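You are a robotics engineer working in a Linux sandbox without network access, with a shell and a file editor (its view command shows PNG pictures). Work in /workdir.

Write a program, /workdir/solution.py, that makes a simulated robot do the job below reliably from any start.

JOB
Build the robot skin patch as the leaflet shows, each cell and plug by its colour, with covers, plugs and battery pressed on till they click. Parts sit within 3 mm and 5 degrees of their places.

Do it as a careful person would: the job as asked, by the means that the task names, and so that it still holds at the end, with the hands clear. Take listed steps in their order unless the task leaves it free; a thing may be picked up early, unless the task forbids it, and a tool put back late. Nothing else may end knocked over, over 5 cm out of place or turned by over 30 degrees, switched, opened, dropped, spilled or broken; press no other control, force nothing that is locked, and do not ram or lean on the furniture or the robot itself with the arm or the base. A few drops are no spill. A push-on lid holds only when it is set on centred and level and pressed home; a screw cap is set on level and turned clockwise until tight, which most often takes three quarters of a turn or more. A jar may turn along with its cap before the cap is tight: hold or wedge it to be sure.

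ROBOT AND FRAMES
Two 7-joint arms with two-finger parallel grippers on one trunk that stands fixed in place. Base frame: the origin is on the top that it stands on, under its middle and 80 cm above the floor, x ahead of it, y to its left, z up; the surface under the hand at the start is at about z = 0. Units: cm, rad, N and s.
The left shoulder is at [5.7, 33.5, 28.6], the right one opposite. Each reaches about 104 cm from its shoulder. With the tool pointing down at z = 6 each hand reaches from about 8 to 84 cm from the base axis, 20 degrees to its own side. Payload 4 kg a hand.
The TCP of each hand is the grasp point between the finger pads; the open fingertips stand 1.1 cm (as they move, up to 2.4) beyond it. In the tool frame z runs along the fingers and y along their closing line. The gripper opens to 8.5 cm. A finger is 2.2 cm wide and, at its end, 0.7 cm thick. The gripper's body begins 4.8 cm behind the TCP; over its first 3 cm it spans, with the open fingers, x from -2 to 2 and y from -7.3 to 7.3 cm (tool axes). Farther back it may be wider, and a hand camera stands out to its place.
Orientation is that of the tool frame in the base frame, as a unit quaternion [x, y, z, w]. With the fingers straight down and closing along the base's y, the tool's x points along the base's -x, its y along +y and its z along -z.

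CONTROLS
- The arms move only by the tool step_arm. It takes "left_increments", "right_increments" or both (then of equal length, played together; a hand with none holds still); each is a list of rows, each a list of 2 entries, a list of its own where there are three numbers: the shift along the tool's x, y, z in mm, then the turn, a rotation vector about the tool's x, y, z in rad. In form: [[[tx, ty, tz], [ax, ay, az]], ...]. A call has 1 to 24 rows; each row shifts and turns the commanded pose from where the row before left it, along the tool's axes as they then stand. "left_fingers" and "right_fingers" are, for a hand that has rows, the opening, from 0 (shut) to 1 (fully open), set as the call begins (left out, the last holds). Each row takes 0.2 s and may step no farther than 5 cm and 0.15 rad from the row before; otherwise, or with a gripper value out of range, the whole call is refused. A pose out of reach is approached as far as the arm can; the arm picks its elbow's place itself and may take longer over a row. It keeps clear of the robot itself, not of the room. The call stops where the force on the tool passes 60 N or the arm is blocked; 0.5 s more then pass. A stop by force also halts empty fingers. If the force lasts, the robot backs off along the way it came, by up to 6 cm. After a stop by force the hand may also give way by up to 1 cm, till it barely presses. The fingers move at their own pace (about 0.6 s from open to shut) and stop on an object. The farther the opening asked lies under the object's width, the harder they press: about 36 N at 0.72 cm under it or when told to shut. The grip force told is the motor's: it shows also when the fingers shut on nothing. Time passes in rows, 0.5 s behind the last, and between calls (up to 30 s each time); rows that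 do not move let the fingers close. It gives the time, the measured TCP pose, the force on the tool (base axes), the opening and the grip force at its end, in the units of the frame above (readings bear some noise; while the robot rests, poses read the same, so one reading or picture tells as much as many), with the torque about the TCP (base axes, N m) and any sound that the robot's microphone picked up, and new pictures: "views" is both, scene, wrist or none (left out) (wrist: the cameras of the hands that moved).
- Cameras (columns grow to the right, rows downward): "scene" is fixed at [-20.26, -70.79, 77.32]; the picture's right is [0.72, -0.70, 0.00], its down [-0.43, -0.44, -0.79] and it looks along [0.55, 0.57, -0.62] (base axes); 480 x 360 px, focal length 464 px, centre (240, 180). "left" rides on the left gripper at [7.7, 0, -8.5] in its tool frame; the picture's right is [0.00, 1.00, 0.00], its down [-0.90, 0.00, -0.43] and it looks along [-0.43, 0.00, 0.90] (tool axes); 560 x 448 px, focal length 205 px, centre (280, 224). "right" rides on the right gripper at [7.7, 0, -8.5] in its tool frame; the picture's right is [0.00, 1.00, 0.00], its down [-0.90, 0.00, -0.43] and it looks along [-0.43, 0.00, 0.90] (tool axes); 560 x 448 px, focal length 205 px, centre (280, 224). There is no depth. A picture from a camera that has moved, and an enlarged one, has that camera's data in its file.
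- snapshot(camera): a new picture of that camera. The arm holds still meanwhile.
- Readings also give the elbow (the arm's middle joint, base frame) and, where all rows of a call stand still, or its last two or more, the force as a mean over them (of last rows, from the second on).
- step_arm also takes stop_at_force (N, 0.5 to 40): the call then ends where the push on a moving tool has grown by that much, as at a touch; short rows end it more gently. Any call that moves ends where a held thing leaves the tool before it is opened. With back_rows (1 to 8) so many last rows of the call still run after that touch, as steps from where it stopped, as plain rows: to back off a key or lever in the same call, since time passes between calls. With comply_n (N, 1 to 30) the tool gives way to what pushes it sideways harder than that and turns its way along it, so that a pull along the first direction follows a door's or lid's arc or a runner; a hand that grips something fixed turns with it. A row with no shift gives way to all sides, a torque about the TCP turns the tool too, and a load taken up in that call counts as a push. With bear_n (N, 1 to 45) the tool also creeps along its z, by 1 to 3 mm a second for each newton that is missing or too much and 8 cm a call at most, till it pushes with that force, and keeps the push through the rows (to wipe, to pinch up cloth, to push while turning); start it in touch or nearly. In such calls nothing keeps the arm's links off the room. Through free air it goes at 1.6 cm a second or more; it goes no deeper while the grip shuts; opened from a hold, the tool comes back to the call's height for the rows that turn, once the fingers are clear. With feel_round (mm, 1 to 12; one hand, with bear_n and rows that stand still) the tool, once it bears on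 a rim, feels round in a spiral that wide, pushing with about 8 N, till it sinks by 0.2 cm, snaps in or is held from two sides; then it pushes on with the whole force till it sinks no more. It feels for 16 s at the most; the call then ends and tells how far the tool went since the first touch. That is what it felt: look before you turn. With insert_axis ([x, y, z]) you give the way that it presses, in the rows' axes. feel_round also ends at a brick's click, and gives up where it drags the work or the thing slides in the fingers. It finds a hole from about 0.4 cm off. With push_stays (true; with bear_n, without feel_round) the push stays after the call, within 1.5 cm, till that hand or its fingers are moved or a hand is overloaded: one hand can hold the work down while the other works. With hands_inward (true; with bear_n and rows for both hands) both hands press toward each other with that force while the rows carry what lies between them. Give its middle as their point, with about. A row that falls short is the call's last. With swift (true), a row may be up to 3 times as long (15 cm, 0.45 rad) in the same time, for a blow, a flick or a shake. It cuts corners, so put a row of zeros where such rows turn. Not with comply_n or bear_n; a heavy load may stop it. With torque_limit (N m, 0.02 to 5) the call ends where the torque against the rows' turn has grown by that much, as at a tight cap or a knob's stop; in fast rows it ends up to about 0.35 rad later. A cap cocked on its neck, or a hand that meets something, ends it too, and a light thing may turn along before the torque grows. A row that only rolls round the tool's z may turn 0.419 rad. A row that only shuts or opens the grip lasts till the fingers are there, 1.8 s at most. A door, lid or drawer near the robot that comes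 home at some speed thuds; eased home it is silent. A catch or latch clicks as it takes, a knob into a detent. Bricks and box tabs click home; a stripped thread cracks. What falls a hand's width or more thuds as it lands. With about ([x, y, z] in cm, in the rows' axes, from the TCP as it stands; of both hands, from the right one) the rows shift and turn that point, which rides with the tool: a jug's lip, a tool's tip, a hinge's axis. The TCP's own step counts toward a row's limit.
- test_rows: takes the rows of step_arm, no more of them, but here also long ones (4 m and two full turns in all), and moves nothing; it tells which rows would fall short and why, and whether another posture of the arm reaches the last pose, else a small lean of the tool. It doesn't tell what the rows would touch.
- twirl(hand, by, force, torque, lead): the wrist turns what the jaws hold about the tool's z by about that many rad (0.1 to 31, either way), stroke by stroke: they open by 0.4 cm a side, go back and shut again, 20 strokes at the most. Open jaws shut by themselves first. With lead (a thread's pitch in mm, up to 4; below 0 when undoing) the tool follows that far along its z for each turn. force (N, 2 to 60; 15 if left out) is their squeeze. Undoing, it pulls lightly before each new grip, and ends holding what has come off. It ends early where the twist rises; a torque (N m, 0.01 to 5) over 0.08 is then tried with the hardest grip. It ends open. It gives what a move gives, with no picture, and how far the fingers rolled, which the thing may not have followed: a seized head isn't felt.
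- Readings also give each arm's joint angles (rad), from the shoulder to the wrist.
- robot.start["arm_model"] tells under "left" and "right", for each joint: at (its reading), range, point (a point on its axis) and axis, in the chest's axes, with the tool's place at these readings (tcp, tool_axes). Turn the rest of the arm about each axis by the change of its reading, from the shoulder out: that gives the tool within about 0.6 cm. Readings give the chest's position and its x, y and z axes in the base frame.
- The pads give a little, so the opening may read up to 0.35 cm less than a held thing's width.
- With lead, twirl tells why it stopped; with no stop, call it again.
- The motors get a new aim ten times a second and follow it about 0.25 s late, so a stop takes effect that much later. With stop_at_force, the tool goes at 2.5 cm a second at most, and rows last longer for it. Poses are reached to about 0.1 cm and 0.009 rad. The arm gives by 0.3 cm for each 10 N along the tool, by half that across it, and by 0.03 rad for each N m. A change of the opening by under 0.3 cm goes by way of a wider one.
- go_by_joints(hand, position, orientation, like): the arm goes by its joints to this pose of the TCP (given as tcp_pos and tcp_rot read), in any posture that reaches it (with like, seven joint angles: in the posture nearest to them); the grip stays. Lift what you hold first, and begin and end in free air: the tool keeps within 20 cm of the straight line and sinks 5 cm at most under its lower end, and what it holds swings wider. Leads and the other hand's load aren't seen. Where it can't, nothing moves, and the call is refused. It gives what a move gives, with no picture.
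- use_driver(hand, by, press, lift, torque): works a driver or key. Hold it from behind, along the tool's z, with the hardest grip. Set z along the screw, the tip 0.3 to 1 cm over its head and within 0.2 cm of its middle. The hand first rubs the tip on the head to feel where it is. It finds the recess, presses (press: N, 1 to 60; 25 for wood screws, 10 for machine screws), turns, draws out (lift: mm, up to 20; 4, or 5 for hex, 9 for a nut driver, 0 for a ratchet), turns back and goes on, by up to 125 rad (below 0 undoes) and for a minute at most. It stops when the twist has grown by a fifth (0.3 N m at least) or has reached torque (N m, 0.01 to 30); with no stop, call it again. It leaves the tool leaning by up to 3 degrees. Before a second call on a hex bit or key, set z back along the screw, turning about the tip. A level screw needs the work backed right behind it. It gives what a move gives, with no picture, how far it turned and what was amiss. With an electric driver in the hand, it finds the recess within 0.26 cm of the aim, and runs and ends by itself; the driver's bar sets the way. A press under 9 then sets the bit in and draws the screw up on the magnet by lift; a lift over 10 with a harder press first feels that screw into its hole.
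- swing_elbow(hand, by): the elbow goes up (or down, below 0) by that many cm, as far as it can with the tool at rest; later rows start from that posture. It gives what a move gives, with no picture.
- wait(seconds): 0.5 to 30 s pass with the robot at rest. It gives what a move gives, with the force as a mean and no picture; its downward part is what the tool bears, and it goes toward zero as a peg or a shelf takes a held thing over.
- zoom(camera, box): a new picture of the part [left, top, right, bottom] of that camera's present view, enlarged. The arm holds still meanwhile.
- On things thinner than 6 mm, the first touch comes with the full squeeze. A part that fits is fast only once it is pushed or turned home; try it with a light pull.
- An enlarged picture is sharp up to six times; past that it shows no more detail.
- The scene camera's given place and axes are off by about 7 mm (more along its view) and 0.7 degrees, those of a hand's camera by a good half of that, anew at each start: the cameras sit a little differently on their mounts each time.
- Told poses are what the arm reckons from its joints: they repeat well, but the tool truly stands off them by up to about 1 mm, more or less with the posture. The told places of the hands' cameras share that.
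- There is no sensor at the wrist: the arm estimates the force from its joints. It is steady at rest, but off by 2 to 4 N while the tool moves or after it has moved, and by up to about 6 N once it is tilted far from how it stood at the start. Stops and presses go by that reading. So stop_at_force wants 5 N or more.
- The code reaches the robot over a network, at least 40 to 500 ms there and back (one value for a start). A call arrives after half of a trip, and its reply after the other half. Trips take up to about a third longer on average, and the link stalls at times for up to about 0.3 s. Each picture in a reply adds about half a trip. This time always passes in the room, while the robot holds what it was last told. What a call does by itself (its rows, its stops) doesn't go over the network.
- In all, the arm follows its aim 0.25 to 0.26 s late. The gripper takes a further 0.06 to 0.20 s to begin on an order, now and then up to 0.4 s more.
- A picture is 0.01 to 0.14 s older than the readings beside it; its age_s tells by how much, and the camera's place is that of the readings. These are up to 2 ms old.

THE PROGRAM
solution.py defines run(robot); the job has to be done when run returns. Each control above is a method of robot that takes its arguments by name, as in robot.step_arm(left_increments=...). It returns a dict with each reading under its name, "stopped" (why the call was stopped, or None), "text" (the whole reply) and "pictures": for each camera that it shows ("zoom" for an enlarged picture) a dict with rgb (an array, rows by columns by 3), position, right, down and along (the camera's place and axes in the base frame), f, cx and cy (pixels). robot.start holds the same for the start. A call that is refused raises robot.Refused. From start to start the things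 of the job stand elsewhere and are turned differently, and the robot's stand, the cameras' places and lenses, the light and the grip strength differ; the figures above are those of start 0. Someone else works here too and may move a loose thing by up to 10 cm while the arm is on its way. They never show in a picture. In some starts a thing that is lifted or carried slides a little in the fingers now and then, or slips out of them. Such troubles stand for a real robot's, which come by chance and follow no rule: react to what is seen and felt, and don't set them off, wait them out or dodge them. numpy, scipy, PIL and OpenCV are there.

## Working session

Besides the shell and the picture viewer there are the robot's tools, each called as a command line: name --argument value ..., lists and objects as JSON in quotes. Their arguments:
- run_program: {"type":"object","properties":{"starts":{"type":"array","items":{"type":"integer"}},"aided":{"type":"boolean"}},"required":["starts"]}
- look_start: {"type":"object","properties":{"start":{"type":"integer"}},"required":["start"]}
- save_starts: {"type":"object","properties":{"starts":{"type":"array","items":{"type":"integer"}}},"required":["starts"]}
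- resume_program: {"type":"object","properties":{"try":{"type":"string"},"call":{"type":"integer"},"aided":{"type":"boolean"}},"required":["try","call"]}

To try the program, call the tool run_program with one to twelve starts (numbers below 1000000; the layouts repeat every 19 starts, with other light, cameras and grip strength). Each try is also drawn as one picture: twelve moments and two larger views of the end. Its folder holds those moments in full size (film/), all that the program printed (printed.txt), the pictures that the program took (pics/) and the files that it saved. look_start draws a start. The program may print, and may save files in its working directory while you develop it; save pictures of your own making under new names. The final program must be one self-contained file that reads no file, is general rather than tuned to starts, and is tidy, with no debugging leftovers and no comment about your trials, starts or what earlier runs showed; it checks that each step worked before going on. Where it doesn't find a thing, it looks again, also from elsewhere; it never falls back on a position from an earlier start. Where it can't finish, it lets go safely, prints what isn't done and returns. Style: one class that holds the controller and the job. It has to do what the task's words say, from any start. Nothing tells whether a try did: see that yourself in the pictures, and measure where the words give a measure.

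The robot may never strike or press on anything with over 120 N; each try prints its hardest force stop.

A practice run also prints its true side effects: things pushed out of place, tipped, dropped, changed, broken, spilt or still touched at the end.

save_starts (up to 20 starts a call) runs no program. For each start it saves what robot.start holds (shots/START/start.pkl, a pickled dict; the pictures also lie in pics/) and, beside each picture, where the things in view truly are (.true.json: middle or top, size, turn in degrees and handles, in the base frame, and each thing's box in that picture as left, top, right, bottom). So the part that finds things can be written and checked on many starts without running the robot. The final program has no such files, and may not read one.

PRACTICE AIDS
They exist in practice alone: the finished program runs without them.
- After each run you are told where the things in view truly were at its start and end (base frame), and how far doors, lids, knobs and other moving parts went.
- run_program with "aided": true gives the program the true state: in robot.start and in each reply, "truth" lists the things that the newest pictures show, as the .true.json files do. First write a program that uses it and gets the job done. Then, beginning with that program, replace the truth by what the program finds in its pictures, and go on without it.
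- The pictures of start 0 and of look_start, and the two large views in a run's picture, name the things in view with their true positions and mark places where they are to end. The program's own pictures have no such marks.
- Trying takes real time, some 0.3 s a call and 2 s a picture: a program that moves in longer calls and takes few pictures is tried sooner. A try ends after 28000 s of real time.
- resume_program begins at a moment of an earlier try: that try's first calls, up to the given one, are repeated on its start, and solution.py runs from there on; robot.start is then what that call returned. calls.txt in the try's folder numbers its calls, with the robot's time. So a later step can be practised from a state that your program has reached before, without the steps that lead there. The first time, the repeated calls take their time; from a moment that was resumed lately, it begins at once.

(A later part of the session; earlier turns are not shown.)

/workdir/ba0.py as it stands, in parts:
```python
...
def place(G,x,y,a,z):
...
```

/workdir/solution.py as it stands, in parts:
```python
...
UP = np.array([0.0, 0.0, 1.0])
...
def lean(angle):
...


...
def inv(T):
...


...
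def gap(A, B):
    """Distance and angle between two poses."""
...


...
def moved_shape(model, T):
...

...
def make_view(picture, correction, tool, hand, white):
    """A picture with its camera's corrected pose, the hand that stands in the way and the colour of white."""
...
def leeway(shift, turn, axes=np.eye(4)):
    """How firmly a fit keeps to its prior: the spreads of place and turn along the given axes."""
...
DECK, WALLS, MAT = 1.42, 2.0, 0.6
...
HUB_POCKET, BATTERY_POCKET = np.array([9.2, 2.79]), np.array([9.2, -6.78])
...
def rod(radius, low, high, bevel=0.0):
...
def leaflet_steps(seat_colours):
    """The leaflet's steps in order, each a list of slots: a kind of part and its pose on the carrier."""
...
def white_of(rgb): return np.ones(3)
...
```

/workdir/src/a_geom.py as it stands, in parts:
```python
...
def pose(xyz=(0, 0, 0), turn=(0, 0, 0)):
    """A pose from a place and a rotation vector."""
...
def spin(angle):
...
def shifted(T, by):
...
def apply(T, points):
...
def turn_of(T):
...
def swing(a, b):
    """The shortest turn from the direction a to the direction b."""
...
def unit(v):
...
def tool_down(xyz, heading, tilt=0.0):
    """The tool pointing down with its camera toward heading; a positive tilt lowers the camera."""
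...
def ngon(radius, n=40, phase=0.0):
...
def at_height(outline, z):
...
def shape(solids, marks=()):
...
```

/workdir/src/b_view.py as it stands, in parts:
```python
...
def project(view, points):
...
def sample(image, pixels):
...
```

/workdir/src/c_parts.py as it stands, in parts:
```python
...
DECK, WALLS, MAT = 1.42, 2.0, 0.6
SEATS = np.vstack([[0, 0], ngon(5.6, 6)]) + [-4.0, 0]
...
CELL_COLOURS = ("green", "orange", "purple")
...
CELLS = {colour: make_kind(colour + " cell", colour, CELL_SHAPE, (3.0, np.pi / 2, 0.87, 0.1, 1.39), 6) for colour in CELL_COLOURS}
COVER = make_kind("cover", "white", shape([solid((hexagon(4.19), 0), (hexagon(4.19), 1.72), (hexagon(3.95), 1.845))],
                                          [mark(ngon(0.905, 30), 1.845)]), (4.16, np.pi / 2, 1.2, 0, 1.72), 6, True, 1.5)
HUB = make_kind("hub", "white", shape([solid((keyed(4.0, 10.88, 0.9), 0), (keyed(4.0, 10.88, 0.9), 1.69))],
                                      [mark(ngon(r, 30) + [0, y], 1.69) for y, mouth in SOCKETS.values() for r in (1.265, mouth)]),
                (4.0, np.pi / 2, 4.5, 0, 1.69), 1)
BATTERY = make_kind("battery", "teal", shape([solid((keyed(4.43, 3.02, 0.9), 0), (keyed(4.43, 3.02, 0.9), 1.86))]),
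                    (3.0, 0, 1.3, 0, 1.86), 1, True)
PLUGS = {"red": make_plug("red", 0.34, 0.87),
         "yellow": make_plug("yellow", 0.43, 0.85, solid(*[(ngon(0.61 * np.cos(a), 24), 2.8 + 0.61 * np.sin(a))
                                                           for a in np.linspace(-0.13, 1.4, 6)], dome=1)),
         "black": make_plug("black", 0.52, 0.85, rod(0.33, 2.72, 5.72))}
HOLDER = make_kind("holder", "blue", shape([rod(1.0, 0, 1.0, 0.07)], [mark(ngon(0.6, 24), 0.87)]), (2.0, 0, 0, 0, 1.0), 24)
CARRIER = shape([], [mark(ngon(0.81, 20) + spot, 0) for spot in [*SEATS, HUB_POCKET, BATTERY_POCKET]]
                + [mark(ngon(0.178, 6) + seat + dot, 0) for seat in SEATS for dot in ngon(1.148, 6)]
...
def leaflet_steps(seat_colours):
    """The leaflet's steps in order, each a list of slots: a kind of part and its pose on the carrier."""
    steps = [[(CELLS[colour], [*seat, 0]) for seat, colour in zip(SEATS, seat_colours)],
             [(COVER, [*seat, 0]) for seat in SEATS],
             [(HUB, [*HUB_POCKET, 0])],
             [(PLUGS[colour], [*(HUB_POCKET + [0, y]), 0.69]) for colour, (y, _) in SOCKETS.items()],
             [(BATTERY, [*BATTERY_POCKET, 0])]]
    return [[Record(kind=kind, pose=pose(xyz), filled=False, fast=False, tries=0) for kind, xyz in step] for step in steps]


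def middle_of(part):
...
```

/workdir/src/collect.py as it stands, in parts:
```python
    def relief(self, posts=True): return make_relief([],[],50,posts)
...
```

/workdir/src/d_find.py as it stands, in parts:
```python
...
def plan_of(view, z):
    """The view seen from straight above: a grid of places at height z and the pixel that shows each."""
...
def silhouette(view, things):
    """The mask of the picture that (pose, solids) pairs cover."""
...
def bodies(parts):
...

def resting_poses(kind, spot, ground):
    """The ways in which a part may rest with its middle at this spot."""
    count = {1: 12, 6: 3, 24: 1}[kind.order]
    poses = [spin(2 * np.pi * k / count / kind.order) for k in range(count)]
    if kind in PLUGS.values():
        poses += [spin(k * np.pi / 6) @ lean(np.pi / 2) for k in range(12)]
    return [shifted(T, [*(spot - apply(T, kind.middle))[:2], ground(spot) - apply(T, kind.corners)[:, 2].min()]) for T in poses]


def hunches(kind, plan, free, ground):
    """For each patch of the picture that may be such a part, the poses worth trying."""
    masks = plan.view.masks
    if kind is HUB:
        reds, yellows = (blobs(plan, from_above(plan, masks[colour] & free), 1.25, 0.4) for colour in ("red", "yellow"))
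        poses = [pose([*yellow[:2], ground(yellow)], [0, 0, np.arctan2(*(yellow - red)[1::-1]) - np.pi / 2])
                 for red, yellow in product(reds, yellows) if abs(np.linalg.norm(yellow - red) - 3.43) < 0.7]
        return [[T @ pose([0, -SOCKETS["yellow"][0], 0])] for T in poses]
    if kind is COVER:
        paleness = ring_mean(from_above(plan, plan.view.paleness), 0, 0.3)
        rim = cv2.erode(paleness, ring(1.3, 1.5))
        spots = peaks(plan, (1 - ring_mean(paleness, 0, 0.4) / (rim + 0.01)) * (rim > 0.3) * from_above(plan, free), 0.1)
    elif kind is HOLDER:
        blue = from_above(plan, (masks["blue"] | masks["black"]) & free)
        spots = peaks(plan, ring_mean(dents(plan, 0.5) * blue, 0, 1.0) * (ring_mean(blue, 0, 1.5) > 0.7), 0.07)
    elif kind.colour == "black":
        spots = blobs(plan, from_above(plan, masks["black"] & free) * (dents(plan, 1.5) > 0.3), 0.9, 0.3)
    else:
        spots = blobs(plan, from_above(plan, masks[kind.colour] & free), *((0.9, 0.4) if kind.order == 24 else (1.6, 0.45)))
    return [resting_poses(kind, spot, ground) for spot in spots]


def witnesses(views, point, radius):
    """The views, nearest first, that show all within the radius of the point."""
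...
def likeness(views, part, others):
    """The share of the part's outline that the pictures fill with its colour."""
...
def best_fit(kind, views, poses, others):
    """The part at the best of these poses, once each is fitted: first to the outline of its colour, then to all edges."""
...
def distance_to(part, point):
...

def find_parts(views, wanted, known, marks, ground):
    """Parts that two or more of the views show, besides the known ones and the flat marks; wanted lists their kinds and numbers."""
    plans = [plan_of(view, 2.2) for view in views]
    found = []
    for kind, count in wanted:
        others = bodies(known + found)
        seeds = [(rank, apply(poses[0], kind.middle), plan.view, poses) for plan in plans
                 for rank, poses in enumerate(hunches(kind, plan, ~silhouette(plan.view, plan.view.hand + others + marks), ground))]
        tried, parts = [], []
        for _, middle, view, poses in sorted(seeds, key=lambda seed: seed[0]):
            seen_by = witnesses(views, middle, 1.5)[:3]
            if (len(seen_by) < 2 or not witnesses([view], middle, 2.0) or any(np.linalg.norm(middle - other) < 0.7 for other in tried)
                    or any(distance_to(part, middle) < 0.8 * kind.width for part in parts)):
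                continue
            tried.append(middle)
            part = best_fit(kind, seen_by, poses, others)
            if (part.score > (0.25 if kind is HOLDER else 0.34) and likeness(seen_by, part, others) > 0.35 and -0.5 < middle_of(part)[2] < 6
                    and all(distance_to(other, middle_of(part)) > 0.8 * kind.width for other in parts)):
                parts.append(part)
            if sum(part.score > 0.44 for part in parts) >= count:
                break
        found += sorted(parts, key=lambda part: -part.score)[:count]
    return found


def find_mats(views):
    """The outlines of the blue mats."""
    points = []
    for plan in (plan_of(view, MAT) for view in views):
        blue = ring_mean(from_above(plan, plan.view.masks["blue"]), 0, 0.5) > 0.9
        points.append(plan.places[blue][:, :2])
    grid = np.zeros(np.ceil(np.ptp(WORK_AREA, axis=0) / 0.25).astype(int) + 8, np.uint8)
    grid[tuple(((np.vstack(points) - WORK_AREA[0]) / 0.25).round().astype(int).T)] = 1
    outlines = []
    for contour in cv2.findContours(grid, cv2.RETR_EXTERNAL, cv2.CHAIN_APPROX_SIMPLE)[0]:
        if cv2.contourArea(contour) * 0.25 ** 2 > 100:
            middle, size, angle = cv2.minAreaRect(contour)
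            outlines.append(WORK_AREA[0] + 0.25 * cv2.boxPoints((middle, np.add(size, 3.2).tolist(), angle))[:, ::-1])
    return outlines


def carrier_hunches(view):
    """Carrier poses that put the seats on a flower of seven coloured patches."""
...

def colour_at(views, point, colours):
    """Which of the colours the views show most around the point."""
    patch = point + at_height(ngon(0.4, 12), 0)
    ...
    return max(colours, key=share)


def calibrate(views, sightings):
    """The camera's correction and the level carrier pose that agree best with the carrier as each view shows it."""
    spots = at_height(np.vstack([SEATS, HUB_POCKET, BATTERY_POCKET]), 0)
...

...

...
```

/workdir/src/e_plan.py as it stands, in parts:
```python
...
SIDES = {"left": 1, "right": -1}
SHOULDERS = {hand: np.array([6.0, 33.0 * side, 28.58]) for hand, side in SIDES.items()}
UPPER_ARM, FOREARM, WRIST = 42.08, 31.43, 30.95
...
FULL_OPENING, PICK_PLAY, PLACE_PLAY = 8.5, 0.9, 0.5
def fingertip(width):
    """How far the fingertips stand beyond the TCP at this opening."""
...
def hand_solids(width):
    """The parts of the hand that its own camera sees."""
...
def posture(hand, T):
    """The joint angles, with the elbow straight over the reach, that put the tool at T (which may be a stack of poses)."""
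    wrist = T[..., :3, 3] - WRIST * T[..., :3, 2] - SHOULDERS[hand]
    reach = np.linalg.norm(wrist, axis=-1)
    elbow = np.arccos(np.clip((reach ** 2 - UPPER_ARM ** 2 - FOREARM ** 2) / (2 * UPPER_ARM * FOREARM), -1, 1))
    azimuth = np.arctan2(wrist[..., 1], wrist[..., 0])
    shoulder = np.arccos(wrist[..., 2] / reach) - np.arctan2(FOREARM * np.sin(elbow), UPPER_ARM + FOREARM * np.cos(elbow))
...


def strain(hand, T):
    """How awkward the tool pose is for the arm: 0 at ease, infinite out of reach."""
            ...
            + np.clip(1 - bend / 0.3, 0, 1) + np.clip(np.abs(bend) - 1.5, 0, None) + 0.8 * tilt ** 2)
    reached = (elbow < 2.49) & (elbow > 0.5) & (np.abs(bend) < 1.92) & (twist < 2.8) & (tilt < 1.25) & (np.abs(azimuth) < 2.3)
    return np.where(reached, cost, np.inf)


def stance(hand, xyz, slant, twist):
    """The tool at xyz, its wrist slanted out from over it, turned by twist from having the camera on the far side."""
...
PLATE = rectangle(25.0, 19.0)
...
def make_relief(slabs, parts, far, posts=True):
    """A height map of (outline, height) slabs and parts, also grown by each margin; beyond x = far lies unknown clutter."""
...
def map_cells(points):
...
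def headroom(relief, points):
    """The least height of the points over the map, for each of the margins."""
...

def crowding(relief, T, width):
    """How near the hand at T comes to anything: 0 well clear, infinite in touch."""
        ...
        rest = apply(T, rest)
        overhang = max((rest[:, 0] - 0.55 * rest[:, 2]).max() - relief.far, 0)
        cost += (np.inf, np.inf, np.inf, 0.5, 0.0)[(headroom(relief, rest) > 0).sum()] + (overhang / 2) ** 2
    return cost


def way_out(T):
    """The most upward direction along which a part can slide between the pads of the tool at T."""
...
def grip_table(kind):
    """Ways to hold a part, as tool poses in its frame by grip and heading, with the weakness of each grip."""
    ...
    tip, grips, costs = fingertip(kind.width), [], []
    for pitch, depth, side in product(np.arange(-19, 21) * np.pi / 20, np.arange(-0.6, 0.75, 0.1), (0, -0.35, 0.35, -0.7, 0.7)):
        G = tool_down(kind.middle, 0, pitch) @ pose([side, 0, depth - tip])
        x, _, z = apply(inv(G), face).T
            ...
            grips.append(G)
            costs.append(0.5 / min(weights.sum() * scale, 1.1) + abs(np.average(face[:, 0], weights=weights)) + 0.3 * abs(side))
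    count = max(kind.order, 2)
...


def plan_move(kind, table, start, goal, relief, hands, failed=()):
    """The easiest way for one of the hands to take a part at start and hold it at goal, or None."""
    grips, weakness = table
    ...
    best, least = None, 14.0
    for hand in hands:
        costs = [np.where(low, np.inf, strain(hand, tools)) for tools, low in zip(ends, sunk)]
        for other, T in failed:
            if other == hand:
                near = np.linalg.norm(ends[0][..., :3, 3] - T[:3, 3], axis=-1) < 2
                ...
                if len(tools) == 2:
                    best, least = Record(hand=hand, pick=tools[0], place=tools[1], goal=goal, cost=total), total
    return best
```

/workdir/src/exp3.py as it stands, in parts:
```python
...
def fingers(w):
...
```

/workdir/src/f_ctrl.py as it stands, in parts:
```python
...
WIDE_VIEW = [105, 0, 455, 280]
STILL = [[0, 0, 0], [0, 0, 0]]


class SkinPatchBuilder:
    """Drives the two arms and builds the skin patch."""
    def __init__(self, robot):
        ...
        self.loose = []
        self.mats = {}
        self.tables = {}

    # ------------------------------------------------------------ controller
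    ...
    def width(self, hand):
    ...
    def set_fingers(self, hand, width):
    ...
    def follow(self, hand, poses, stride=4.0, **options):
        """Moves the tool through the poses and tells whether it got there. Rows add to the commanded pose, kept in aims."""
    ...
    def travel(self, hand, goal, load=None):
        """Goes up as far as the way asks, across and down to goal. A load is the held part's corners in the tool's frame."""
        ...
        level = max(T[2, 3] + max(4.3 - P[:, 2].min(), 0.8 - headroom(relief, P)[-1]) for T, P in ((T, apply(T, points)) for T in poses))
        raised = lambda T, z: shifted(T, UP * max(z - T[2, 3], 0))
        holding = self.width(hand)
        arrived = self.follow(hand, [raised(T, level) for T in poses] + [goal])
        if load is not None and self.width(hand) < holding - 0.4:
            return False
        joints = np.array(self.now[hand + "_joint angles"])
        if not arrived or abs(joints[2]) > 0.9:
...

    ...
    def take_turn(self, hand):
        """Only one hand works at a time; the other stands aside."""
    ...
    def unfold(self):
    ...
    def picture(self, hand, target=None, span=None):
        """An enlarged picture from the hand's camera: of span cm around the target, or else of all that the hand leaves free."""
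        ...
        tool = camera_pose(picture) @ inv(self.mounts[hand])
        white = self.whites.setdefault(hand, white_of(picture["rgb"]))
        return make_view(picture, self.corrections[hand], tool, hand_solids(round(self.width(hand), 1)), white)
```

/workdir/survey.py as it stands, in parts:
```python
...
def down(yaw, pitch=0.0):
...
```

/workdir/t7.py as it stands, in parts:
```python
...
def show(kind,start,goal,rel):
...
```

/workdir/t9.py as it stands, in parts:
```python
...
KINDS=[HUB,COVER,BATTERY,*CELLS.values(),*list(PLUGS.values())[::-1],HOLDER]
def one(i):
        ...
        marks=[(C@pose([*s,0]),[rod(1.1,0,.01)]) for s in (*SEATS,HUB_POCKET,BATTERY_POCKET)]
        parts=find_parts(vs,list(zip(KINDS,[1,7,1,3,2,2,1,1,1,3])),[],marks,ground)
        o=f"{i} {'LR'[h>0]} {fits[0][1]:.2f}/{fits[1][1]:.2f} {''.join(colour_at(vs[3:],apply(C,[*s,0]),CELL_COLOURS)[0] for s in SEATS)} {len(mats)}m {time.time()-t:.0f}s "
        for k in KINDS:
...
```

```bash
cd /workdir; python - <<'EOF'
s=open('src/d_find.py').read()
# gold filter for lying plugs, no counts
s=s.replace('''    return [resting_poses(kind, spot, ground) for spot in spots]
''','''    shows_pin = lambda T: T[2, 2] > 0.5 or kind not in PLUGS.values() or colour_share(plan.view, apply(T, 0.4 * UP), "yellow") > 0.15
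    return [list(filter(shows_pin, resting_poses(kind, spot, ground))) for spot in spots]
''')
s=s.replace('''def resting_poses''','''def colour_share(view, point, colour):
    """How much of the patch around the point has this colour."""
    return sample(view.masks[colour].astype(np.float32), project(view, point + at_height(ngon(0.45, 12), 0))[None]).mean()


def resting_poses''')
old=s[s.index("def colour_at"):s.index("def calibrate")]
s=s.replace(old,'''def seat_colours(views, carrier):
    spots = apply(carrier, at_height(SEATS, 0))
    return [max(CELL_COLOURS, key=lambda colour: sum(colour_share(v, spot, colour) for v in witnesses(views, spot, 0.8))) for spot in spots]


''')
old=s[s.index("def find_parts"):s.index("def find_mats")]
s=s.replace(old,'''def find_parts(views, known, marks, ground):
    """The parts that two or more of the views show, besides the known ones and the flat marks."""
    plans = [plan_of(view, 2.2) for view in views]
    found = []
    for kind in KINDS:
        others = bodies(known + found)
        seeds = [(apply(poses[0], kind.middle), plan.view, poses) for plan in plans
                 for poses in hunches(kind, plan, ~silhouette(plan.view, plan.view.hand + others + marks), ground)[:9]]
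        taken = lambda point: any(part.kind is kind and distance_to(part, point) < 0.8 * kind.width for part in known + found)
        tried = []
        for middle, view, poses in sorted(seeds, key=lambda seed: np.linalg.norm(seed[1].eye - seed[0])):
            seen_by = witnesses(views, middle, 1.5)[:3]
            if len(seen_by) < 2 or not witnesses([view], middle, 2.0) or taken(middle) or any(np.linalg.norm(middle - p) < 0.7 for p in tried):
                continue
            tried.append(middle)
            part = best_fit(kind, seen_by, poses, others)
            if (part.score > (0.25 if kind is HOLDER else 0.34) and likeness(seen_by, part, others) > 0.35
                    and -0.5 < middle_of(part)[2] < 6 and not taken(middle_of(part))):
                found.append(part)
    return found


''')
open('src/d_find.py','w').write(s)
s=open('t9.py').read()
s=s.replace("find_parts(vs,list(zip(KINDS,[1,7,1,3,2,2,1,1,1,3])),","find_parts(vs,").replace("''.join(colour_at(vs[3:],apply(C,[*s,0]),CELL_COLOURS)[0] for s in SEATS)","''.join(c[0] for c in seat_colours(vs[3:],C))")
open('t9.py','w').write(s)
s=open('src/c_parts.py').read()
s=s.replace('''CARRIER = shape(''','''KINDS = [HUB, COVER, BATTERY, *CELLS.values(), PLUGS["black"], PLUGS["red"], PLUGS["yellow"], HOLDER]
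CARRIER = shape(''')
s=s.replace("filled=False, fast=False, tries=0","state=\"empty\", tries=0")
open('src/c_parts.py','w').write(s)

s=open('src/e_plan.py').read()
s=s.replace('''    reached = (elbow < 2.49)''','''    wrist = T[..., :3, 3] - WRIST * T[..., :3, 2]
    room = np.minimum(np.linalg.norm(wrist[..., :2] - SHOULDERS[hand][:2] * [1, -1], axis=-1) - 19, np.linalg.norm(wrist[..., :2], axis=-1) - 14)
    cost += np.clip(1 - room / 4, 0, None)
    reached = (room > 0) & (elbow < 2.49)''')
s=s.replace('''        overhang = max((rest[:, 0] - 0.55 * rest[:, 2]).max() - relief.far, 0)
        cost += (np.inf, np.inf, np.inf, 0.5, 0.0)[(headroom(relief, rest) > 0).sum()] + (overhang / 2) ** 2
''','''        cost += (np.inf, np.inf, np.inf, 0.5, 0.0)[(headroom(relief, rest) > 0).sum()] + (overhang(relief, rest) / 2) ** 2
''')
s=s.replace('''def crowding(''','''def overhang(relief, points):
    """How far the points reach into the clutter behind the work, which leans away from it."""
    return max((points[:, 0] - 0.55 * points[:, 2]).max() - relief.far, 0)


def crowding(''')
s=s.replace('''np.arange(-0.6, 0.75, 0.1), (0, -0.35, 0.35, -0.7, 0.7)):
        G = tool_down(kind.middle, 0, pitch) @ pose([side, 0, depth - tip])''','''np.arange(-0.6, 0.75, 0.1), (0, -0.35, 0.35, -0.7, 0.7), alongs):
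        G = tool_down(kind.middle + [along, 0, 0], 0, pitch) @ pose([side, 0, depth - tip])''')
s=s.replace("for pitch, depth, side in product","alongs = (0, -1.5, 1.5, -3, 3) if kind.half > 4 else (0,)\n    for pitch, depth, side, along in product")
s=s.replace("abs(np.average(face[:, 0], weights=weights)) + 0.3","abs(np.average(face[:, 0], weights=weights)) / max(kind.half / 2, 1) + 0.3")
s=s.replace("best, least = Record(hand=hand, pick=tools[0], place=tools[1], goal=goal, cost=total), total","best, least = Record(hand=hand, pick=tools[0], place=tools[1], cost=total), total")
s+='''

def aligned(kind, held, goal, near):
    """The tool pose closest to near that has the held part at goal, or at a turn of it that looks the same."""
    T = inv(goal) @ near @ held
    T = swing(T[:3, 2], UP) @ T
    angle, step = np.arctan2(T[1, 0], T[0, 0]), 2 * np.pi / kind.order
    return goal @ spin(angle if kind.order > 6 else step * round(angle / step)) @ inv(held)


def best_aligned(hand, kind, held, goal, near, relief):
    """As aligned, but another of the turns where the arm or the fingers have no room; None if none has."""
    first = aligned(kind, held, goal, near)
    options = [goal @ spin(2 * np.pi * k / kind.order) @ inv(goal) @ first for k in range(kind.order)]
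    costs = [strain(hand, T) + crowding(relief, T, kind.width + 0.2) + 3 * (k > 0) for k, T in enumerate(options)]
    return options[np.argmin(costs)] if min(costs) < 20 else None


def viewpoints(hand, point, distance, relief):
    """Two tool poses, side by side, from which the hand's camera sees the point."""
    outward = unit((point - SHOULDERS[hand])[:2])
    pairs = [[stance(hand, point, slant * outward, twist) @ pose([-ahead, side, -distance]) for side in (-0.4 * distance, 0.4 * distance)]
             for ahead, slant, twist in product((2, 6), (0, 0.3, 0.55), (0, 0.8, -0.8, 1.6, -1.6))]
    return min(pairs, key=lambda pair: sum(strain(hand, T) + 3 * crowding(relief, T, FULL_OPENING) for T in pair))


def resting_places(kind, T, relief, around):
    """Poses for a part that now lies as at T, on free flat ground near the given spot, in various turns."""
    level = swing(T[:3, 2], UP if T[2, 2] > 0.7 else unit(T[:3, 2] * [1, 1, 0])) @ pose(turn=turn_of(T))
    spots = []
    for spot in sorted((np.array([x, y]) for x in np.arange(18, relief.far - 5, 2.0) for y in np.arange(-56, 57, 2.0)),
                       key=lambda spot: np.linalg.norm(spot - around)):
        reach = np.linalg.norm(kind.corners - kind.middle, axis=1).max()
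        flat, margin = (relief.heights[map_cells(spot + np.vstack([ngon(r, 30) for r in np.arange(0, radius, 0.4)]))] for radius in (reach + 0.8, reach + 3))
        if flat.min() == margin.max() <= MAT + 0.01 and all(np.linalg.norm(spot - other[:2]) > 7 for other in spots):
            spots.append(np.r_[spot, flat.min()])
        if len(spots) == 3:
            break
    turns = [spin(angle) @ level for angle in np.arange(8) * np.pi / 4 / (6 if kind.order == 6 else 1)]
    return [[shifted(R, spot - [*apply(R, kind.middle)[:2], apply(R, kind.corners)[:, 2].min()]) for R in turns] for spot in spots]
'''
open('src/e_plan.py','w').write(s)
EOF
time OMP_NUM_THREADS=1 OPENBLAS_NUM_THREADS=1 python t9.py 2 4 9 12 | cut -c1-220; python t7.py | cut -c1-200
```

```text
2 L 0.81/0.69 pgoggpo 1m 6s gre:53,52,49 ora:56,55 pur:50,48 bla:61 yel:53 red:66 hol:45,36,30 
2 R 0.71/0.60 pgoggpo 2m 6s hub:58 cov:54,54,52,51,51,51,45 bat:56 
4 L 0.83/0.70 pgoggpo 1m 6s gre:53,51,50 ora:52,51 pur:51,50 bla:63L yel:51 red:69 hol:39,35,34 
4 R 0.87/0.74 pgoggpo 2m 6s hub:71 cov:64,63,62,59,58,57,57 bat:81 bla:68L hol:53 
9 L 0.72/0.61 pgoggpo 2m 6s gre:43,42,39 ora:49,45 pur:46,44 bla:53 yel:44 red:60 hol:37,28,26 
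9 R 0.75/0.64 pgoggpo 2m 7s hub:60 cov:56,55,53,53,51,51,42 bat:46 
12 L 0.84/0.71 pgoggpo 2m 7s gre:53,51,50 ora:50,49 pur:53,52 bla:59,35 yel:49L red:52L hol:38,36,36 
12 R 0.81/0.68 pgoggpo 2m 6s hub:64 cov:58,57,56,53,51,50,45 bat:66 
relief 0.06902122497558594
green cell 1954 0.18 0.08 left 1.29 tips z [0.75 0.75] tilt 0.0 0.0 cam 0.0 [ 0.12  0.55  0.    2.26 -0.    0.33  0.4 ] [ 0.97  0.61  0.    2.04 -0.    0.49  0.08]
green cell 1954 0.16 0.18 left 5.19 tips z [0.62 1.3 ] tilt 18.0 18.0 cam -0.31 [-0.38  0.55  0.    2.46 -0.1   0.45 -0.04] [0.98 0.77 0.   1.71 0.02 0.97 0.05]
cover 2628 0.17 0.08 right 0.67 tips z [0.76 0.76] tilt 0.0 0.0 cam 0.0 [0.11 0.59 0.   2.17 0.   0.39 0.41] [0.99 0.63 0.   1.99 0.   0.52 0.05]
cover 2628 0.18 0.44 right 2.34 tips z [1.26 1.26] tilt 0.0 0.0 cam 0.0 [0.14 0.51 0.   2.35 0.   0.28 0.39] [ 1.13  0.62  0.    1.98  0.    0.54 -0.08]
hub 13300 1.09 0.16 left 1.81 tips z [1.12 0.77] tilt 9.0 9.0 cam 0.16 [ 1.25  0.87  0.    1.44 -0.11  0.69  0.52] [ 0.92  0.77  0.    1.66 -0.17  0.82  2.34]
hub 13300 1.12 0.26 left 5.74 tips z [1.77 0.77] tilt 27.0 27.0 cam 0.45 [ 1.33  0.88  0.    1.57 -0.46  0.27  0.68] [ 0.75  0.96  0.    1.32 -0.33  1.24  2.56]
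hub 13300 1.08 0.15 left 1.76 tips z [0.8  1.48] tilt 18.0 18.0 cam -0.31 [ 1.23  0.85  0.    1.55 -0.47  0.73 -1.42] [ 0.85  0.83  0.    1.55 -0.28  0.99 -0.67]
hub 13300 1.07 0.17 left 2.23 tips z [0.79 1.47] tilt 18.0 18.0 cam -0.31 [ 1.25  1.    0.    1.18 -0.32  1.11 -1.01] [ 0.84  0.84  0.    1.54 -0.28  1.   -0.66]
hub 13300 1.03 0.13 left 2.57 tips z [0.8  1.48] tilt 18.0 18.0 cam -0.31 [ 1.23  1.26  0.    0.58 -0.27  1.47 -0.99] [1.21 0.68 0.   1.93 0.64 0.5  1.37]
hub 13300 1.05 0.12 left 1.94 tips z [1.48 0.8 ] tilt 18.0 18.0 cam 0.31 [ 1.2   1.    0.    1.19 -0.39  0.94  1.64] [ 1.21  0.68  0.    1.93  0.64  0.5  -1.78]
hub 13300 1.03 0.15 left 2.52 tips z [1.47 0.79] tilt 18.0 18.0 cam 0.31 [ 1.28  0.95  0.    1.3  -0.13  0.59  0.32] [ 1.22  0.68  0.    1.94  0.65  0.5  -1.79]
red plug 1834 0.17 0.23 right 1.17 tips z [1.28 1.96] tilt 18.0 18.0 cam -0.31 [ 1.21  1.01  0.    1.15 -0.38  0.97 -1.52] [ 0.87  0.68  0.    1.86 -0.03  0.91 -0.06]
yellow plug 1834 0.16 0.24 left 4.22 tips z [2.73 1.17] tilt 45.0 45.0 cam -0.71 [ 0.14  0.86  0.    2.18 -0.13  0.88 -0.02] [ 0.55  0.95  0.    1.55 -0.73  1.2   2.54]
yellow plug 1834 0.15 0.18 left 4.25 tips z [2.73 1.17] tilt 45.0 45.0 cam -0.71 [-0.4   0.86  0.    2.34 -0.41  0.73  0.03] [ 0.55  0.95  0.    1.55 -0.73  1.2   2.54]
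yellow plug 1834 0.15 0.15 None
yellow plug 1834 0.16 0.15 None
yellow plug 1834 0.15 0.15 None
yellow plug 1834 0.15 0.15 None
yellow plug 1834 0.15 0.25 right 4.52 tips z [1.17 2.73] tilt 45.0 45.0 cam 0.71 [ 1.28  0.88  0.    2.06  0.37 -0.59 -0.1 ] [1.11 1.   0.   1.43 0.32 1.45 0.3 ]
yellow plug 1834 0.15 0.28 right 3.34 tips z [1.24 2.24] tilt 63.0 27.0 cam 0.89 [ 0.9   1.17  0.    1.57 -1.47  1.1   2.68] [ 0.81  0.82  0.    1.6  -0.01  1.19 -0.02]
real	0m26.:00s
user	0m52.284s
sys	0m0.204s
```

```bash
cd /workdir; python - <<'EOF'
s=open('src/e_plan.py').read()
s=s.replace('''def plan_move(kind, table, start, goal, relief, hands, failed=()):
    """The easiest way for one of the hands to take a part at start and hold it at goal, or None."""''','''def plan_move(kind, table, start, goal, relief, ready, failed):
    """The easiest way for a hand, if possible the ready one, to take a part at start and hold it at goal; or None."""''')
s=s.replace("    for hand in hands:\n","    for hand in sorted(SIDES, key=lambda hand: hand != ready):\n")
s=s.replace("        for other, T in failed:\n","        costs[0] += 1.5 * (hand != ready)\n        for other, T in failed:\n")
open('src/e_plan.py','w').write(s)

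s=open('src/f_ctrl.py').read()
s=s.replace("STILL = [[0, 0, 0], [0, 0, 0]]\n","STILL = [[0, 0, 0], [0, 0, 0]]\nHOVER, TOUCH, TRIES = 5.0, 7, 8\n")
s=s.replace("        self.mats = {}\n        self.tables = {}\n","        self.mats = []\n        self.tables = {}\n        self.failed = []\n")
old=s[s.index("        raised = lambda T, z"):s.index("        if load is not None and self.width")]
s=s.replace(old,'''        raised = lambda T, z: shifted(T, UP * max(z - T[2, 3], 0))
        poses = [raised(T, level) for T in poses]
        poses[1:-1] = [shifted(T, [-overhang(relief, apply(T, points)), 0, 0]) for T in poses[1:-1]]
        holding = self.width(hand)
        arrived = self.follow(hand, poses + [goal])
''')
s=s.replace('''        white = self.whites.setdefault(hand, white_of(picture["rgb"]))
        return make_view(picture, self.corrections[hand], tool, hand_solids(round(self.width(hand), 1)), white)
''','''        white = self.whites.setdefault(hand, white_of(picture["rgb"]))
        return make_view(picture, self.corrections[hand], tool, hand_solids(round(self.width(hand), 1)), white)

    def press(self, hand, force, **options):
        """Presses straight down, starting in touch or nearly."""
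        self.step(hand, [STILL] * 6, bear_n=force, insert_axis=(-self.tool(hand)[2, :3]).tolist(), **options)

    def let_go(self, hand, width):
        """Opens the fingers a little and draws them out. After a press the commanded pose lies too low, so the first row is a long one."""
        self.set_fingers(hand, width)
        T = self.tool(hand)
        self.step(hand, [[(rise * way_out(T) @ T[:3, :3]).tolist(), [0, 0, 0]] for rise in (13, 10, 10)] + [STILL])
        self.aims[hand] = self.tool(hand)
''')
open('src/f_ctrl.py','w').write(s)
EOF
cat > src/g_job.py <<'EOF'

    # ------------------------------------------------------------ what stands where

    def slots(self):
        return [slot for step in self.steps for slot in step]

    def carrier(self):
        """The carrier's pose as the working hand sees it."""
        return self.carriers.get(self.active, next(iter(self.carriers.values()), None))

    def placed(self, without=None):
        return [Record(kind=s.kind, pose=self.carrier() @ s.pose) for s in self.slots() if s.state != "empty" and s is not without]

    def assembly(self, without=None):
        """The model of the carrier with the parts that are on it."""
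        models = [CARRIER] + [moved_shape(s.kind.model, s.pose) for s in self.slots() if s.state != "empty" and s is not without]
        return Record(solids=[s for model in models for s in model.solids], edges=np.vstack([model.edges for model in models]))

    def relief(self, without=None, posts=True, loose=True):
        slabs = [(outline, MAT) for outline in self.mats]
        if self.carriers:
            slabs.append((apply(self.carrier(), at_height(PLATE, 0))[:, :2], WALLS))
        far = max([outline[:, 0].max() + 1.5 for outline, _ in slabs] + [middle_of(part)[0] + 2.5 for part in self.loose], default=40.0)
        return make_relief(slabs, self.placed() + [part for part in self.loose if loose and part is not without], far, posts)

    def take_in(self, views):
        """Replaces what was known of the loose parts that the views cover with what they show."""
        bare = self.relief(loose=False)
        self.loose = [part for part in self.loose if len(witnesses(views, middle_of(part), 2.0)) < 2]
        marks = [(self.carrier() @ pose([*spot, 0]), [rod(1.1, 0, 0.01)]) for spot in (*SEATS, HUB_POCKET, BATTERY_POCKET)]
        self.loose += find_parts(views, self.loose + self.placed(), marks, lambda spot: min(bare.heights[map_cells(spot)], 3.3))

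    def find_carrier(self, hand):
        """Looks for the carrier from one place after another, and by it finds how the hand's camera sits."""
        known = [self.carrier()[:2, 3]] if self.carriers else []
        for x, y in known + [(28, 0), (28, -12), (28, 12), (38, 0), (24, -22), (24, 22)]:
            self.travel(hand, tool_down([x, y, 24], 0))
            self.set_fingers(hand, FULL_OPENING)
            view, model = self.picture(hand), self.assembly()
            fits = [fit([view], model, T, 0.8, leeway([1, 1, 0.5], [0.02, 0.02, 0.1])) for T in carrier_hunches(view)]
            carrier, score = max(fits, key=lambda f: f[1], default=(None, 0))
            if score < 0.4:
                continue
            views, sightings = [], []
            for twist in (2.0, 0.0, -2.0):
                self.travel(hand, stance(hand, carrier[:3, 3] + 16 * UP, np.zeros(2), twist))
                views.append(self.picture(hand))
                sighting, _ = fit(views[-1:], model, carrier, 1.2, leeway(1, 0.1))
                sightings.append(fit(views[-1:], model, sighting, 0.3, leeway(1, 0.1)))
            if min(score for _, score in sightings) > 0.35:
                correction, self.carriers[hand] = calibrate(views, [T for T, _ in sightings])
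                self.corrections[hand] = self.corrections[hand] @ correction
                self.steps = self.steps or leaflet_steps(seat_colours(views, carrier))
                return True
        return False

    def survey(self, hand, x, first):
        """Takes pictures along the hand's side of the table and notes the mats and parts."""
        views = []
        for y in first + 14 * np.arange(5):
            self.travel(hand, tool_down([x, y * SIDES[hand], 24], 0))
            if self.width(hand) < FULL_OPENING - 0.5:
                self.set_fingers(hand, FULL_OPENING)
            views.append(self.picture(hand))
        own = lambda outline: outline[:, 1].mean() * SIDES[hand] > 0
        self.mats = [outline for outline in self.mats if not own(outline)] + list(filter(own, find_mats(views)))
        self.take_in(views)

    def lacking(self, slots):
        """Whether fewer loose parts are known than these slots still need."""
        needed = [slot.kind for slot in slots if slot.state == "empty"]
        return any(sum(part.kind is kind for part in self.loose) < sum(other is kind for other in needed) for kind in needed)

    def search(self, slots):
        """Surveys the table from other places till the parts for these slots are found."""
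        for x, first in ((28, -4), (22, 7), (35, 3)):
            for hand in sorted(SIDES, key=lambda hand: hand != self.active):
                if self.lacking(slots):
                    self.survey(hand, x, first)

    def look_at(self, point, distance, span):
        """Takes two pictures of span cm around the point, with the nearer hand, and notes the parts there."""
        hand = self.active if abs(point[1]) < 12 else "left" if point[1] > 0 else "right"
        views = []
        for T in viewpoints(hand, point, distance, self.relief()):
            self.travel(hand, T)
            views.append(self.picture(hand, point, span))
        self.take_in(views)
        return views

    def look_around(self, point):
        self.look_at(np.array([*point[:2], 1.5]), 20, 34)

    # ------------------------------------------------------------ moving one part

    def plan(self, part, goal, relief):
        if part.kind.name not in self.tables:
            self.tables[part.kind.name] = grip_table(part.kind)
        return plan_move(part.kind, self.tables[part.kind.name], part.pose, goal, relief, self.active, self.failed)

    def detour(self, part, goal, relief):
        """A move that sets the part down where and how it can be taken on to goal."""
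        for poses in resting_places(part.kind, part.pose, relief, np.array([30.0, np.clip(middle_of(part)[1], -30, 30)])):
            onward = [(self.plan(Record(kind=part.kind, pose=T), goal, relief), T) for T in poses]
            for _, T in sorted(((move.cost, T) for move, T in onward if move), key=lambda option: option[0])[:4]:
                move = self.plan(part, T, relief)
                if move:
                    return move, T
        return None, None

    def pick(self, part, move):
        """Takes the part and lifts it a little. Gives its pose in the tool's frame, or None with the hand open and clear."""
        hand, kind = move.hand, part.kind
        held = inv(move.pick) @ part.pose
        self.take_turn(hand)
        self.set_fingers(hand, kind.width + PICK_PLAY)
        if not self.travel(hand, shifted(move.pick, 4.5 * way_out(move.pick))):
            self.failed.append((hand, move.pick))
            return None
        view = self.picture(hand, middle_of(part), 2 * kind.radius + 5)
        others = bodies([other for other in self.loose + self.placed() if other is not part])
        T, score = fit([view], kind.model, part.pose, 0.5, leeway([0.3, 0.3, 0.05], [0.01, 0.01, 0.03]), others)
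        if score < 0.5 * part.score:
            self.follow(hand, [shifted(move.pick, 7 * way_out(move.pick))])
            self.look_around(middle_of(part))
            return None
        grip = T @ inv(held)
        self.follow(hand, [shifted(grip, 4.0 * way_out(grip))])
        if self.follow(hand, [grip], stride=0.5, stop_at_force=TOUCH):
            self.set_fingers(hand, 0)
            if abs(self.width(hand) - kind.width) < 0.3:
                self.follow(hand, [shifted(grip, 2.0 * way_out(grip))], stride=1.0)
        if abs(self.width(hand) - kind.width) < 0.3:
            self.loose = [other for other in self.loose if other is not part]
            return held
        self.failed.append((hand, move.pick))
        self.let_go(hand, kind.width + PICK_PLAY + 0.3)
        return None

    def holds(self, hand, kind):
        return self.width(hand) > kind.width - 0.35

    def measure_grip(self, hand, kind, held):
        """Where the part now sits between the fingers."""
        view = self.picture(hand, apply(self.tool(hand) @ held, kind.middle), 2 * kind.radius + 4.5)
        tool = view.hand[0][0]
        between_pads = leeway([0.6, 0.1, 0.6], [0.03, 0.3, 0.03], tool)
        T, score = fit([view], kind.model, tool @ held, 0.4, between_pads)
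        if score < 0.4:
            pivot = pose(apply(held, kind.middle))
            slid = [tool @ pose([x, 0, z]) @ pivot @ lean(angle) @ inv(pivot) @ held
                    for x, z, angle in product((-0.6, 0, 0.6), (0, 0.7), (-0.5, -0.25, 0, 0.25, 0.5))]
            T, score = max([(T, score)] + [fit([view], kind.model, S, 0.5, between_pads) for S in slid], key=lambda f: f[1])
        return inv(tool) @ T

    def measure_slot(self, hand, slot, blockers):
        """The slot's pose as the hand sees it from here, with the picture; None where the carrier isn't in its place."""
        goal = self.carrier() @ slot.pose
        view = self.picture(hand, goal[:3, 3], 20)
        level = leeway([0.3, 0.3, 0.04], [0.002, 0.002, 0.01])
        carrier, score = fit([view], self.assembly(slot), self.carrier(), 0.35, level, blockers + bodies(self.loose))
        if score < 0.25:
            return None, view
        if slot.kind in PLUGS.values():
            pocket = pose([*HUB_POCKET, 0])
            plugs = bodies([part for part in self.placed(slot) if part.kind is not HUB])
            carrier = fit([view], HUB.model, carrier @ pocket, 0.2, level, blockers + plugs)[0] @ inv(pocket)
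        return carrier @ slot.pose, view

    def carry(self, hand, kind, held, goal, near):
        """Brings the held part over goal. Gives the tool pose that has it there and the grip; no pose if that can't be had."""
        for _ in range(3):
            near = best_aligned(hand, kind, held, goal, near, self.relief())
            if near is None or not self.travel(hand, shifted(near, HOVER * UP), apply(held, kind.corners)) or not self.holds(hand, kind):
                return None, held
            held = self.measure_grip(hand, kind, held)
            if np.all(np.array(gap(aligned(kind, held, goal, near), near)) < [0.25, 0.06]):
                break
        return near, held

    def seat(self, hand, slot, home):
        """Lowers the held part to home and presses it in. Tells whether it clicked, or else went all the way down."""
        self.sounds.clear()
        done = lambda: self.sounds[-1:] == ["snap"] if slot.kind.clicks else self.tool(hand)[2, 3] < home[2, 3] + 0.2
        self.follow(hand, [shifted(home, 0.1 * UP)], stride=0.25, stop_at_force=TOUCH)
        for force, options in ((14 if slot.kind.clicks else 8, {}), (19, {}), (14, {"feel_round": 3})):
            if self.holds(hand, slot.kind):
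                self.press(hand, force, **options)
            if done():
                return True
        return False

    def insert(self, hand, slot, held, home):
        """Puts the held part into the slot. Tells whether it is in, and gives the grip."""
        kind = slot.kind
        for _ in range(3):
            home, held = self.carry(hand, kind, held, self.carrier() @ slot.pose, home)
            if home is None:
                break
            goal, _ = self.measure_slot(hand, slot, [(self.tool(hand) @ held, kind.model.solids)])
            if goal is None:
                self.carriers.clear()
                break
            home = aligned(kind, held, goal, home)
            self.follow(hand, [shifted(home, HOVER * UP), shifted(home, (kind.entry + 0.8) * UP)], stride=1.5)
            if not self.holds(hand, kind):
                break
            held = self.measure_grip(hand, kind, held)
            home = aligned(kind, held, goal, home)
            self.follow(hand, [shifted(home, (kind.entry + 0.4) * UP)])
            if self.seat(hand, slot, home):
                return True, held
            self.let_go(hand, 0)
        return False, held

    def set_down(self, hand, kind, held, goals, near):
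        """Puts the held part down at the first of these poses that the hand can serve."""
        for goal in goals:
            home, held = self.carry(hand, kind, held, goal, near)
            if home is not None or not self.holds(hand, kind):
                break
        else:
            home = shifted(self.tool(hand), -UP * apply(self.tool(hand) @ held, kind.corners)[:, 2].min())
        if home is not None:
            self.follow(hand, [shifted(home, 4 * UP)])
            self.follow(hand, [shifted(home, -0.3 * UP)], stride=0.3, stop_at_force=5)
        T = self.tool(hand) @ held
        self.let_go(hand, kind.width + PICK_PLAY)
        self.loose.append(Record(kind=kind, pose=T, score=0.4))

    def looks_seated(self, hand, slot):
        """Whether a picture shows the part level and at home in the slot."""
        model = slot.kind.model
        goal, view = self.measure_slot(hand, slot, [(self.carrier() @ slot.pose, model.solids)])
        if goal is None:
            return False
        T, score = fit([view], model, goal, 0.4, leeway(0.2, 0.04), bodies(self.placed(slot)))
        return score > 0.25 and gap(T, goal)[0] < 0.3 and T[2, 2] > np.cos(0.1)

    def press_home(self, slot):
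        """Presses on a placed part with the shut fingers. Tells whether it clicked."""
        top = apply(self.carrier() @ slot.pose, [0, 0, slot.kind.corners[:, 2].max()])
        relief = self.relief()
        options = [(hand, stance(hand, top + UP * (fingertip(0) + 0.7), np.zeros(2), twist)) for hand in SIDES for twist in np.arange(-4, 5) * 0.5]
        hand, T = min(options, key=lambda o: strain(*o) + crowding(relief, o[1], 0) + 2 * (o[0] != self.active))
        self.take_turn(hand)
        self.set_fingers(hand, 0)
        self.sounds.clear()
        if self.travel(hand, shifted(T, 2 * UP)):
            self.follow(hand, [shifted(T, -0.6 * UP)], stride=0.25, stop_at_force=TOUCH)
            self.press(hand, 18)
            self.let_go(hand, 0)
        return self.sounds[-1:] == ["snap"]

    def fill(self, slot):
        """One go at finding a part for the slot, bringing it there and checking it."""
        kind = slot.kind
        self.search([slot])
        trouble = lambda part: sum(distance_to(part, T[:3, 3]) < 3 for _, T in self.failed)
        choices = [part for part in self.loose if part.kind is kind]
        if not choices:
            return
        spot = middle_of(min(choices, key=lambda part: (trouble(part), part.score < 0.42, distance_to(part, self.carrier()[:3, 3]))))
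        self.look_at(spot, 9, 2 * kind.radius + 11)
        part = min((part for part in self.loose if part.kind is kind), key=lambda part: distance_to(part, spot), default=None)
        if part is None or distance_to(part, spot) > 2.5:
            self.look_around(spot)
            return
        goal, relief = self.carrier() @ slot.pose, self.relief(without=part)
        move, stopover = self.plan(part, goal, relief), None
        if move is None:
            move, stopover = self.detour(part, goal, relief)
        if move is None:
            self.failed.append((None, part.pose))
            return
        hand, held = move.hand, self.pick(part, move)
        if held is None:
            return
        if stopover is not None:
            self.set_down(hand, kind, held, [stopover], move.place)
            return
        inserted, held = self.insert(hand, slot, held, move.place)
        if inserted:
            self.let_go(hand, kind.width + PLACE_PLAY)
            slot.state = "loose" if kind.clicks and self.sounds[-1:] != ["snap"] else "done"
            self.follow(hand, [shifted(self.tool(hand), 4 * UP)])
            if self.looks_seated(hand, slot) and (slot.state == "done" or self.press_home(slot)):
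                slot.state = "done"
                return
            slot.state = "empty"
            self.look_at(apply(goal, kind.middle), 9, 2 * kind.radius + 11)
        elif self.holds(hand, kind):
            places = resting_places(kind, self.tool(hand) @ held, self.relief(), middle_of(part)[:2])
            self.set_down(hand, kind, held, [T for poses in places for T in poses], self.tool(hand))
        else:
            spot = self.tool(hand)[:3, 3]
            self.let_go(hand, kind.width + PICK_PLAY)
            self.look_around(spot)

    # ------------------------------------------------------------ the job

    def build(self):
        self.unfold()
        for hand in ("right", "left"):
            if not self.find_carrier(hand):
                return
            self.survey(hand, 28, 0)
        self.search(self.slots())
        for step in self.steps:
            while any(slot.state != "done" for slot in step):
                slot = min((slot for slot in step if slot.state != "done"), key=lambda slot: slot.tries // 3)
                if slot.tries >= TRIES:
                    return
                slot.tries += 1
                self.fill(slot)
                if not self.carriers and not all(self.find_carrier(hand) for hand in SIDES):
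                    return

    def finish(self):
        self.take_turn(None)
        undone = [slot.kind.name for slot in self.slots() if slot.state != "done"] if self.steps else ["all (no carrier found)"]
        print("Not done: " + ", ".join(undone) if undone else "The skin patch is built.")


def run(robot):
    builder = SkinPatchBuilder(robot)
    builder.build()
    builder.finish()
EOF
cat > src/z_dev.py <<'EOF'


# ======== development logging
import pickle, time, traceback
_f=open('log.txt','w'); _B=SkinPatchBuilder; _ctx=['']; _pics=[]; _T0=time.time()
def _r(x,n=2): return np.round(np.asarray(x,float),n).tolist()
def _p(T): return f"{_r(T[:3,3])} tilt {np.degrees(np.arccos(np.clip(abs(T[2,2]),0,1))):.1f} yaw {np.degrees(np.arctan2(T[1,0],T[0,0])):.1f}"
def _say(*a): print(*a,file=_f); _f.flush()
_n=[0]
def _wrap(name,fn):
    o=getattr(_B,name)
    def w(s,*a,**k): return fn(o,s,*a,**k)
    setattr(_B,name,w)
def _call(o,s,control,**a):
    r=o(s,control,**a); _n[0]+=1
    if control=='zoom': _pics.append(dict(n=_n[0],ctx=_ctx[-1],hand=a['camera'],pic=r['pictures']['zoom'],width=s.width(a['camera']),corr=s.corrections[a['camera']],white=s.whites.get(a['camera']))); _say(f"    c{_n[0]} zoom #{len(_pics)-1}"); return r
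    h=a.get('hand') or ('left' if 'left_increments' in a else 'right')
    ex={k:v for k,v in a.items() if k in('bear_n','stop_at_force','feel_round',h+'_fingers')}
    heard=[l for l in r['text'].splitlines() if l.startswith('heard')]
    _say(f"    c{_n[0]} {h[0]} t{r['t']} {'J' if control!='step_arm' else len(a[h+'_increments'])} {r[h+'_tcp_pos']} F{r[h+'_contact_force']} w{r[h+'_grip_width']} {ex or ''} {'STOP '+r['stopped'][:90] if r['stopped'] else ''} {heard or ''}")
    return r
_wrap('call',_call)
def _gen(name,show,pre=None):
    def fn(o,s,*a,**k):
        _ctx.append(name)
        if pre: _say(pre(s,*a))
        r=o(s,*a,**k); _ctx.pop()
        t=show(s,r,*a)
        if t: _say(t)
        return r
    _wrap(name,fn)
_fit=fit; _last=[None]
def fit(views,model,T,*a,**k):
    r=_fit(views,model,T,*a,**k)
    if _ctx[-1] in('pick','measure_grip','measure_slot','looks_seated','find_carrier'):
        _say(f"  fit {_ctx[-1]} s{r[1]:.2f} d{_r(r[0][:3,3]-T[:3,3])} r{_r(np.degrees(turn_of(r[0]@inv(T))),1)}")
        _pics[-1].setdefault('fits',[]).append((r[0],r[1],next((k.name for k in KINDS if k.model is model),'assembly')))
    return r
_gen('fill',lambda s,r,slot:f"END {slot.kind.name} {slot.state} try {slot.tries} cpu {time.process_time():.0f} real {time.time()-_T0:.0f}",lambda s,slot:f"== {slot.kind.name} {_r(slot.pose[:2,3],1)} c{_n[0]}")
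def _take(o,s,views):
    old=list(s.loose); _ctx.append('take_in'); o(s,views); _ctx.pop()
    new=[p for p in s.loose if not any(p is q for q in old)]
    _pics[-1]['found']=[(p.kind.name,p.pose,p.score) for p in new]
    _say('  seen '+'; '.join(f"{p.kind.name} {_r(middle_of(p),1)} t{np.degrees(np.arccos(p.pose[2,2])):.0f} s{p.score:.2f}" for p in new))
_wrap('take_in',_take)
_gen('find_carrier',lambda s,r,h:f"CARRIER {h} {r} {_p(s.carriers[h]) if r else ''} corr {_r(s.corrections[h][:3,3])} {_r(np.degrees(turn_of(s.corrections[h])))}")
_gen('plan',lambda s,r,*a: None if 'detour' in _ctx else '  plan '+(f"{r.hand} {r.cost:.1f} pick {_p(r.pick)} place {_p(r.place)}" if r else 'NONE'))
_gen('detour',lambda s,r,*a:'  DETOUR '+(f"{r[0].hand} {r[0].cost:.1f} to {_p(r[1])}" if r[0] else 'NONE'))
_gen('pick',lambda s,r,*a:'  PICK FAILED' if r is None else None)
_gen('measure_grip',lambda s,r,*a:None); _gen('measure_slot',lambda s,r,*a:'  NO CARRIER' if r[0] is None else None)
_gen('looks_seated',lambda s,r,*a:None if r else '  NOT SEATED')
_gen('seat',lambda s,r,h,slot,home:f"  seat {'ok' if r else 'FAILED'} togo {_r(s.tool(h)[:3,3]-home[:3,3])} {s.sounds}")
_gen('travel',lambda s,r,h,g,*a:None if r else f'  TRAVEL FAILED {_p(g)} {_r(s.now[h+"_joint angles"],1)}')
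_gen('press_home',lambda s,r,*a:f'  PRESS_HOME {r}'); _gen('set_down',lambda s,r,*a:'  SET_DOWN')
_gen('look_around',lambda s,r,p:f'  LOOKED AROUND {_r(p,1)}'); _gen('survey',lambda s,r,*a:f'SURVEYED {a}')
_run=run
def run(robot):
    try: _run(robot)
    except Exception: traceback.print_exc(); _say('CRASH',traceback.format_exc())
    for p in _pics: p['pic']={**p['pic'],'rgb':cv2.imencode('.png',p['pic']['rgb'])[1]}
    pickle.dump(_pics,open('pics.pkl','wb'))
EOF
cat > mk.sh <<'EOF'
#!/bin/bash
cd /workdir; cat src/{a_geom,b_view,c_parts,d_find,e_plan,f_ctrl,g_job}.py > solution.py
[ "$1" = final ] || cat src/z_dev.py >> solution.py
python -c "import ast;ast.parse(open('solution.py').read())"; wc -l solution.py
EOF
chmod +x mk.sh; ./mk.sh; python -m pyflakes solution.py 2>&1 | head
```

```text
1383 solution.py
python3.13: No module named pyflakes
```

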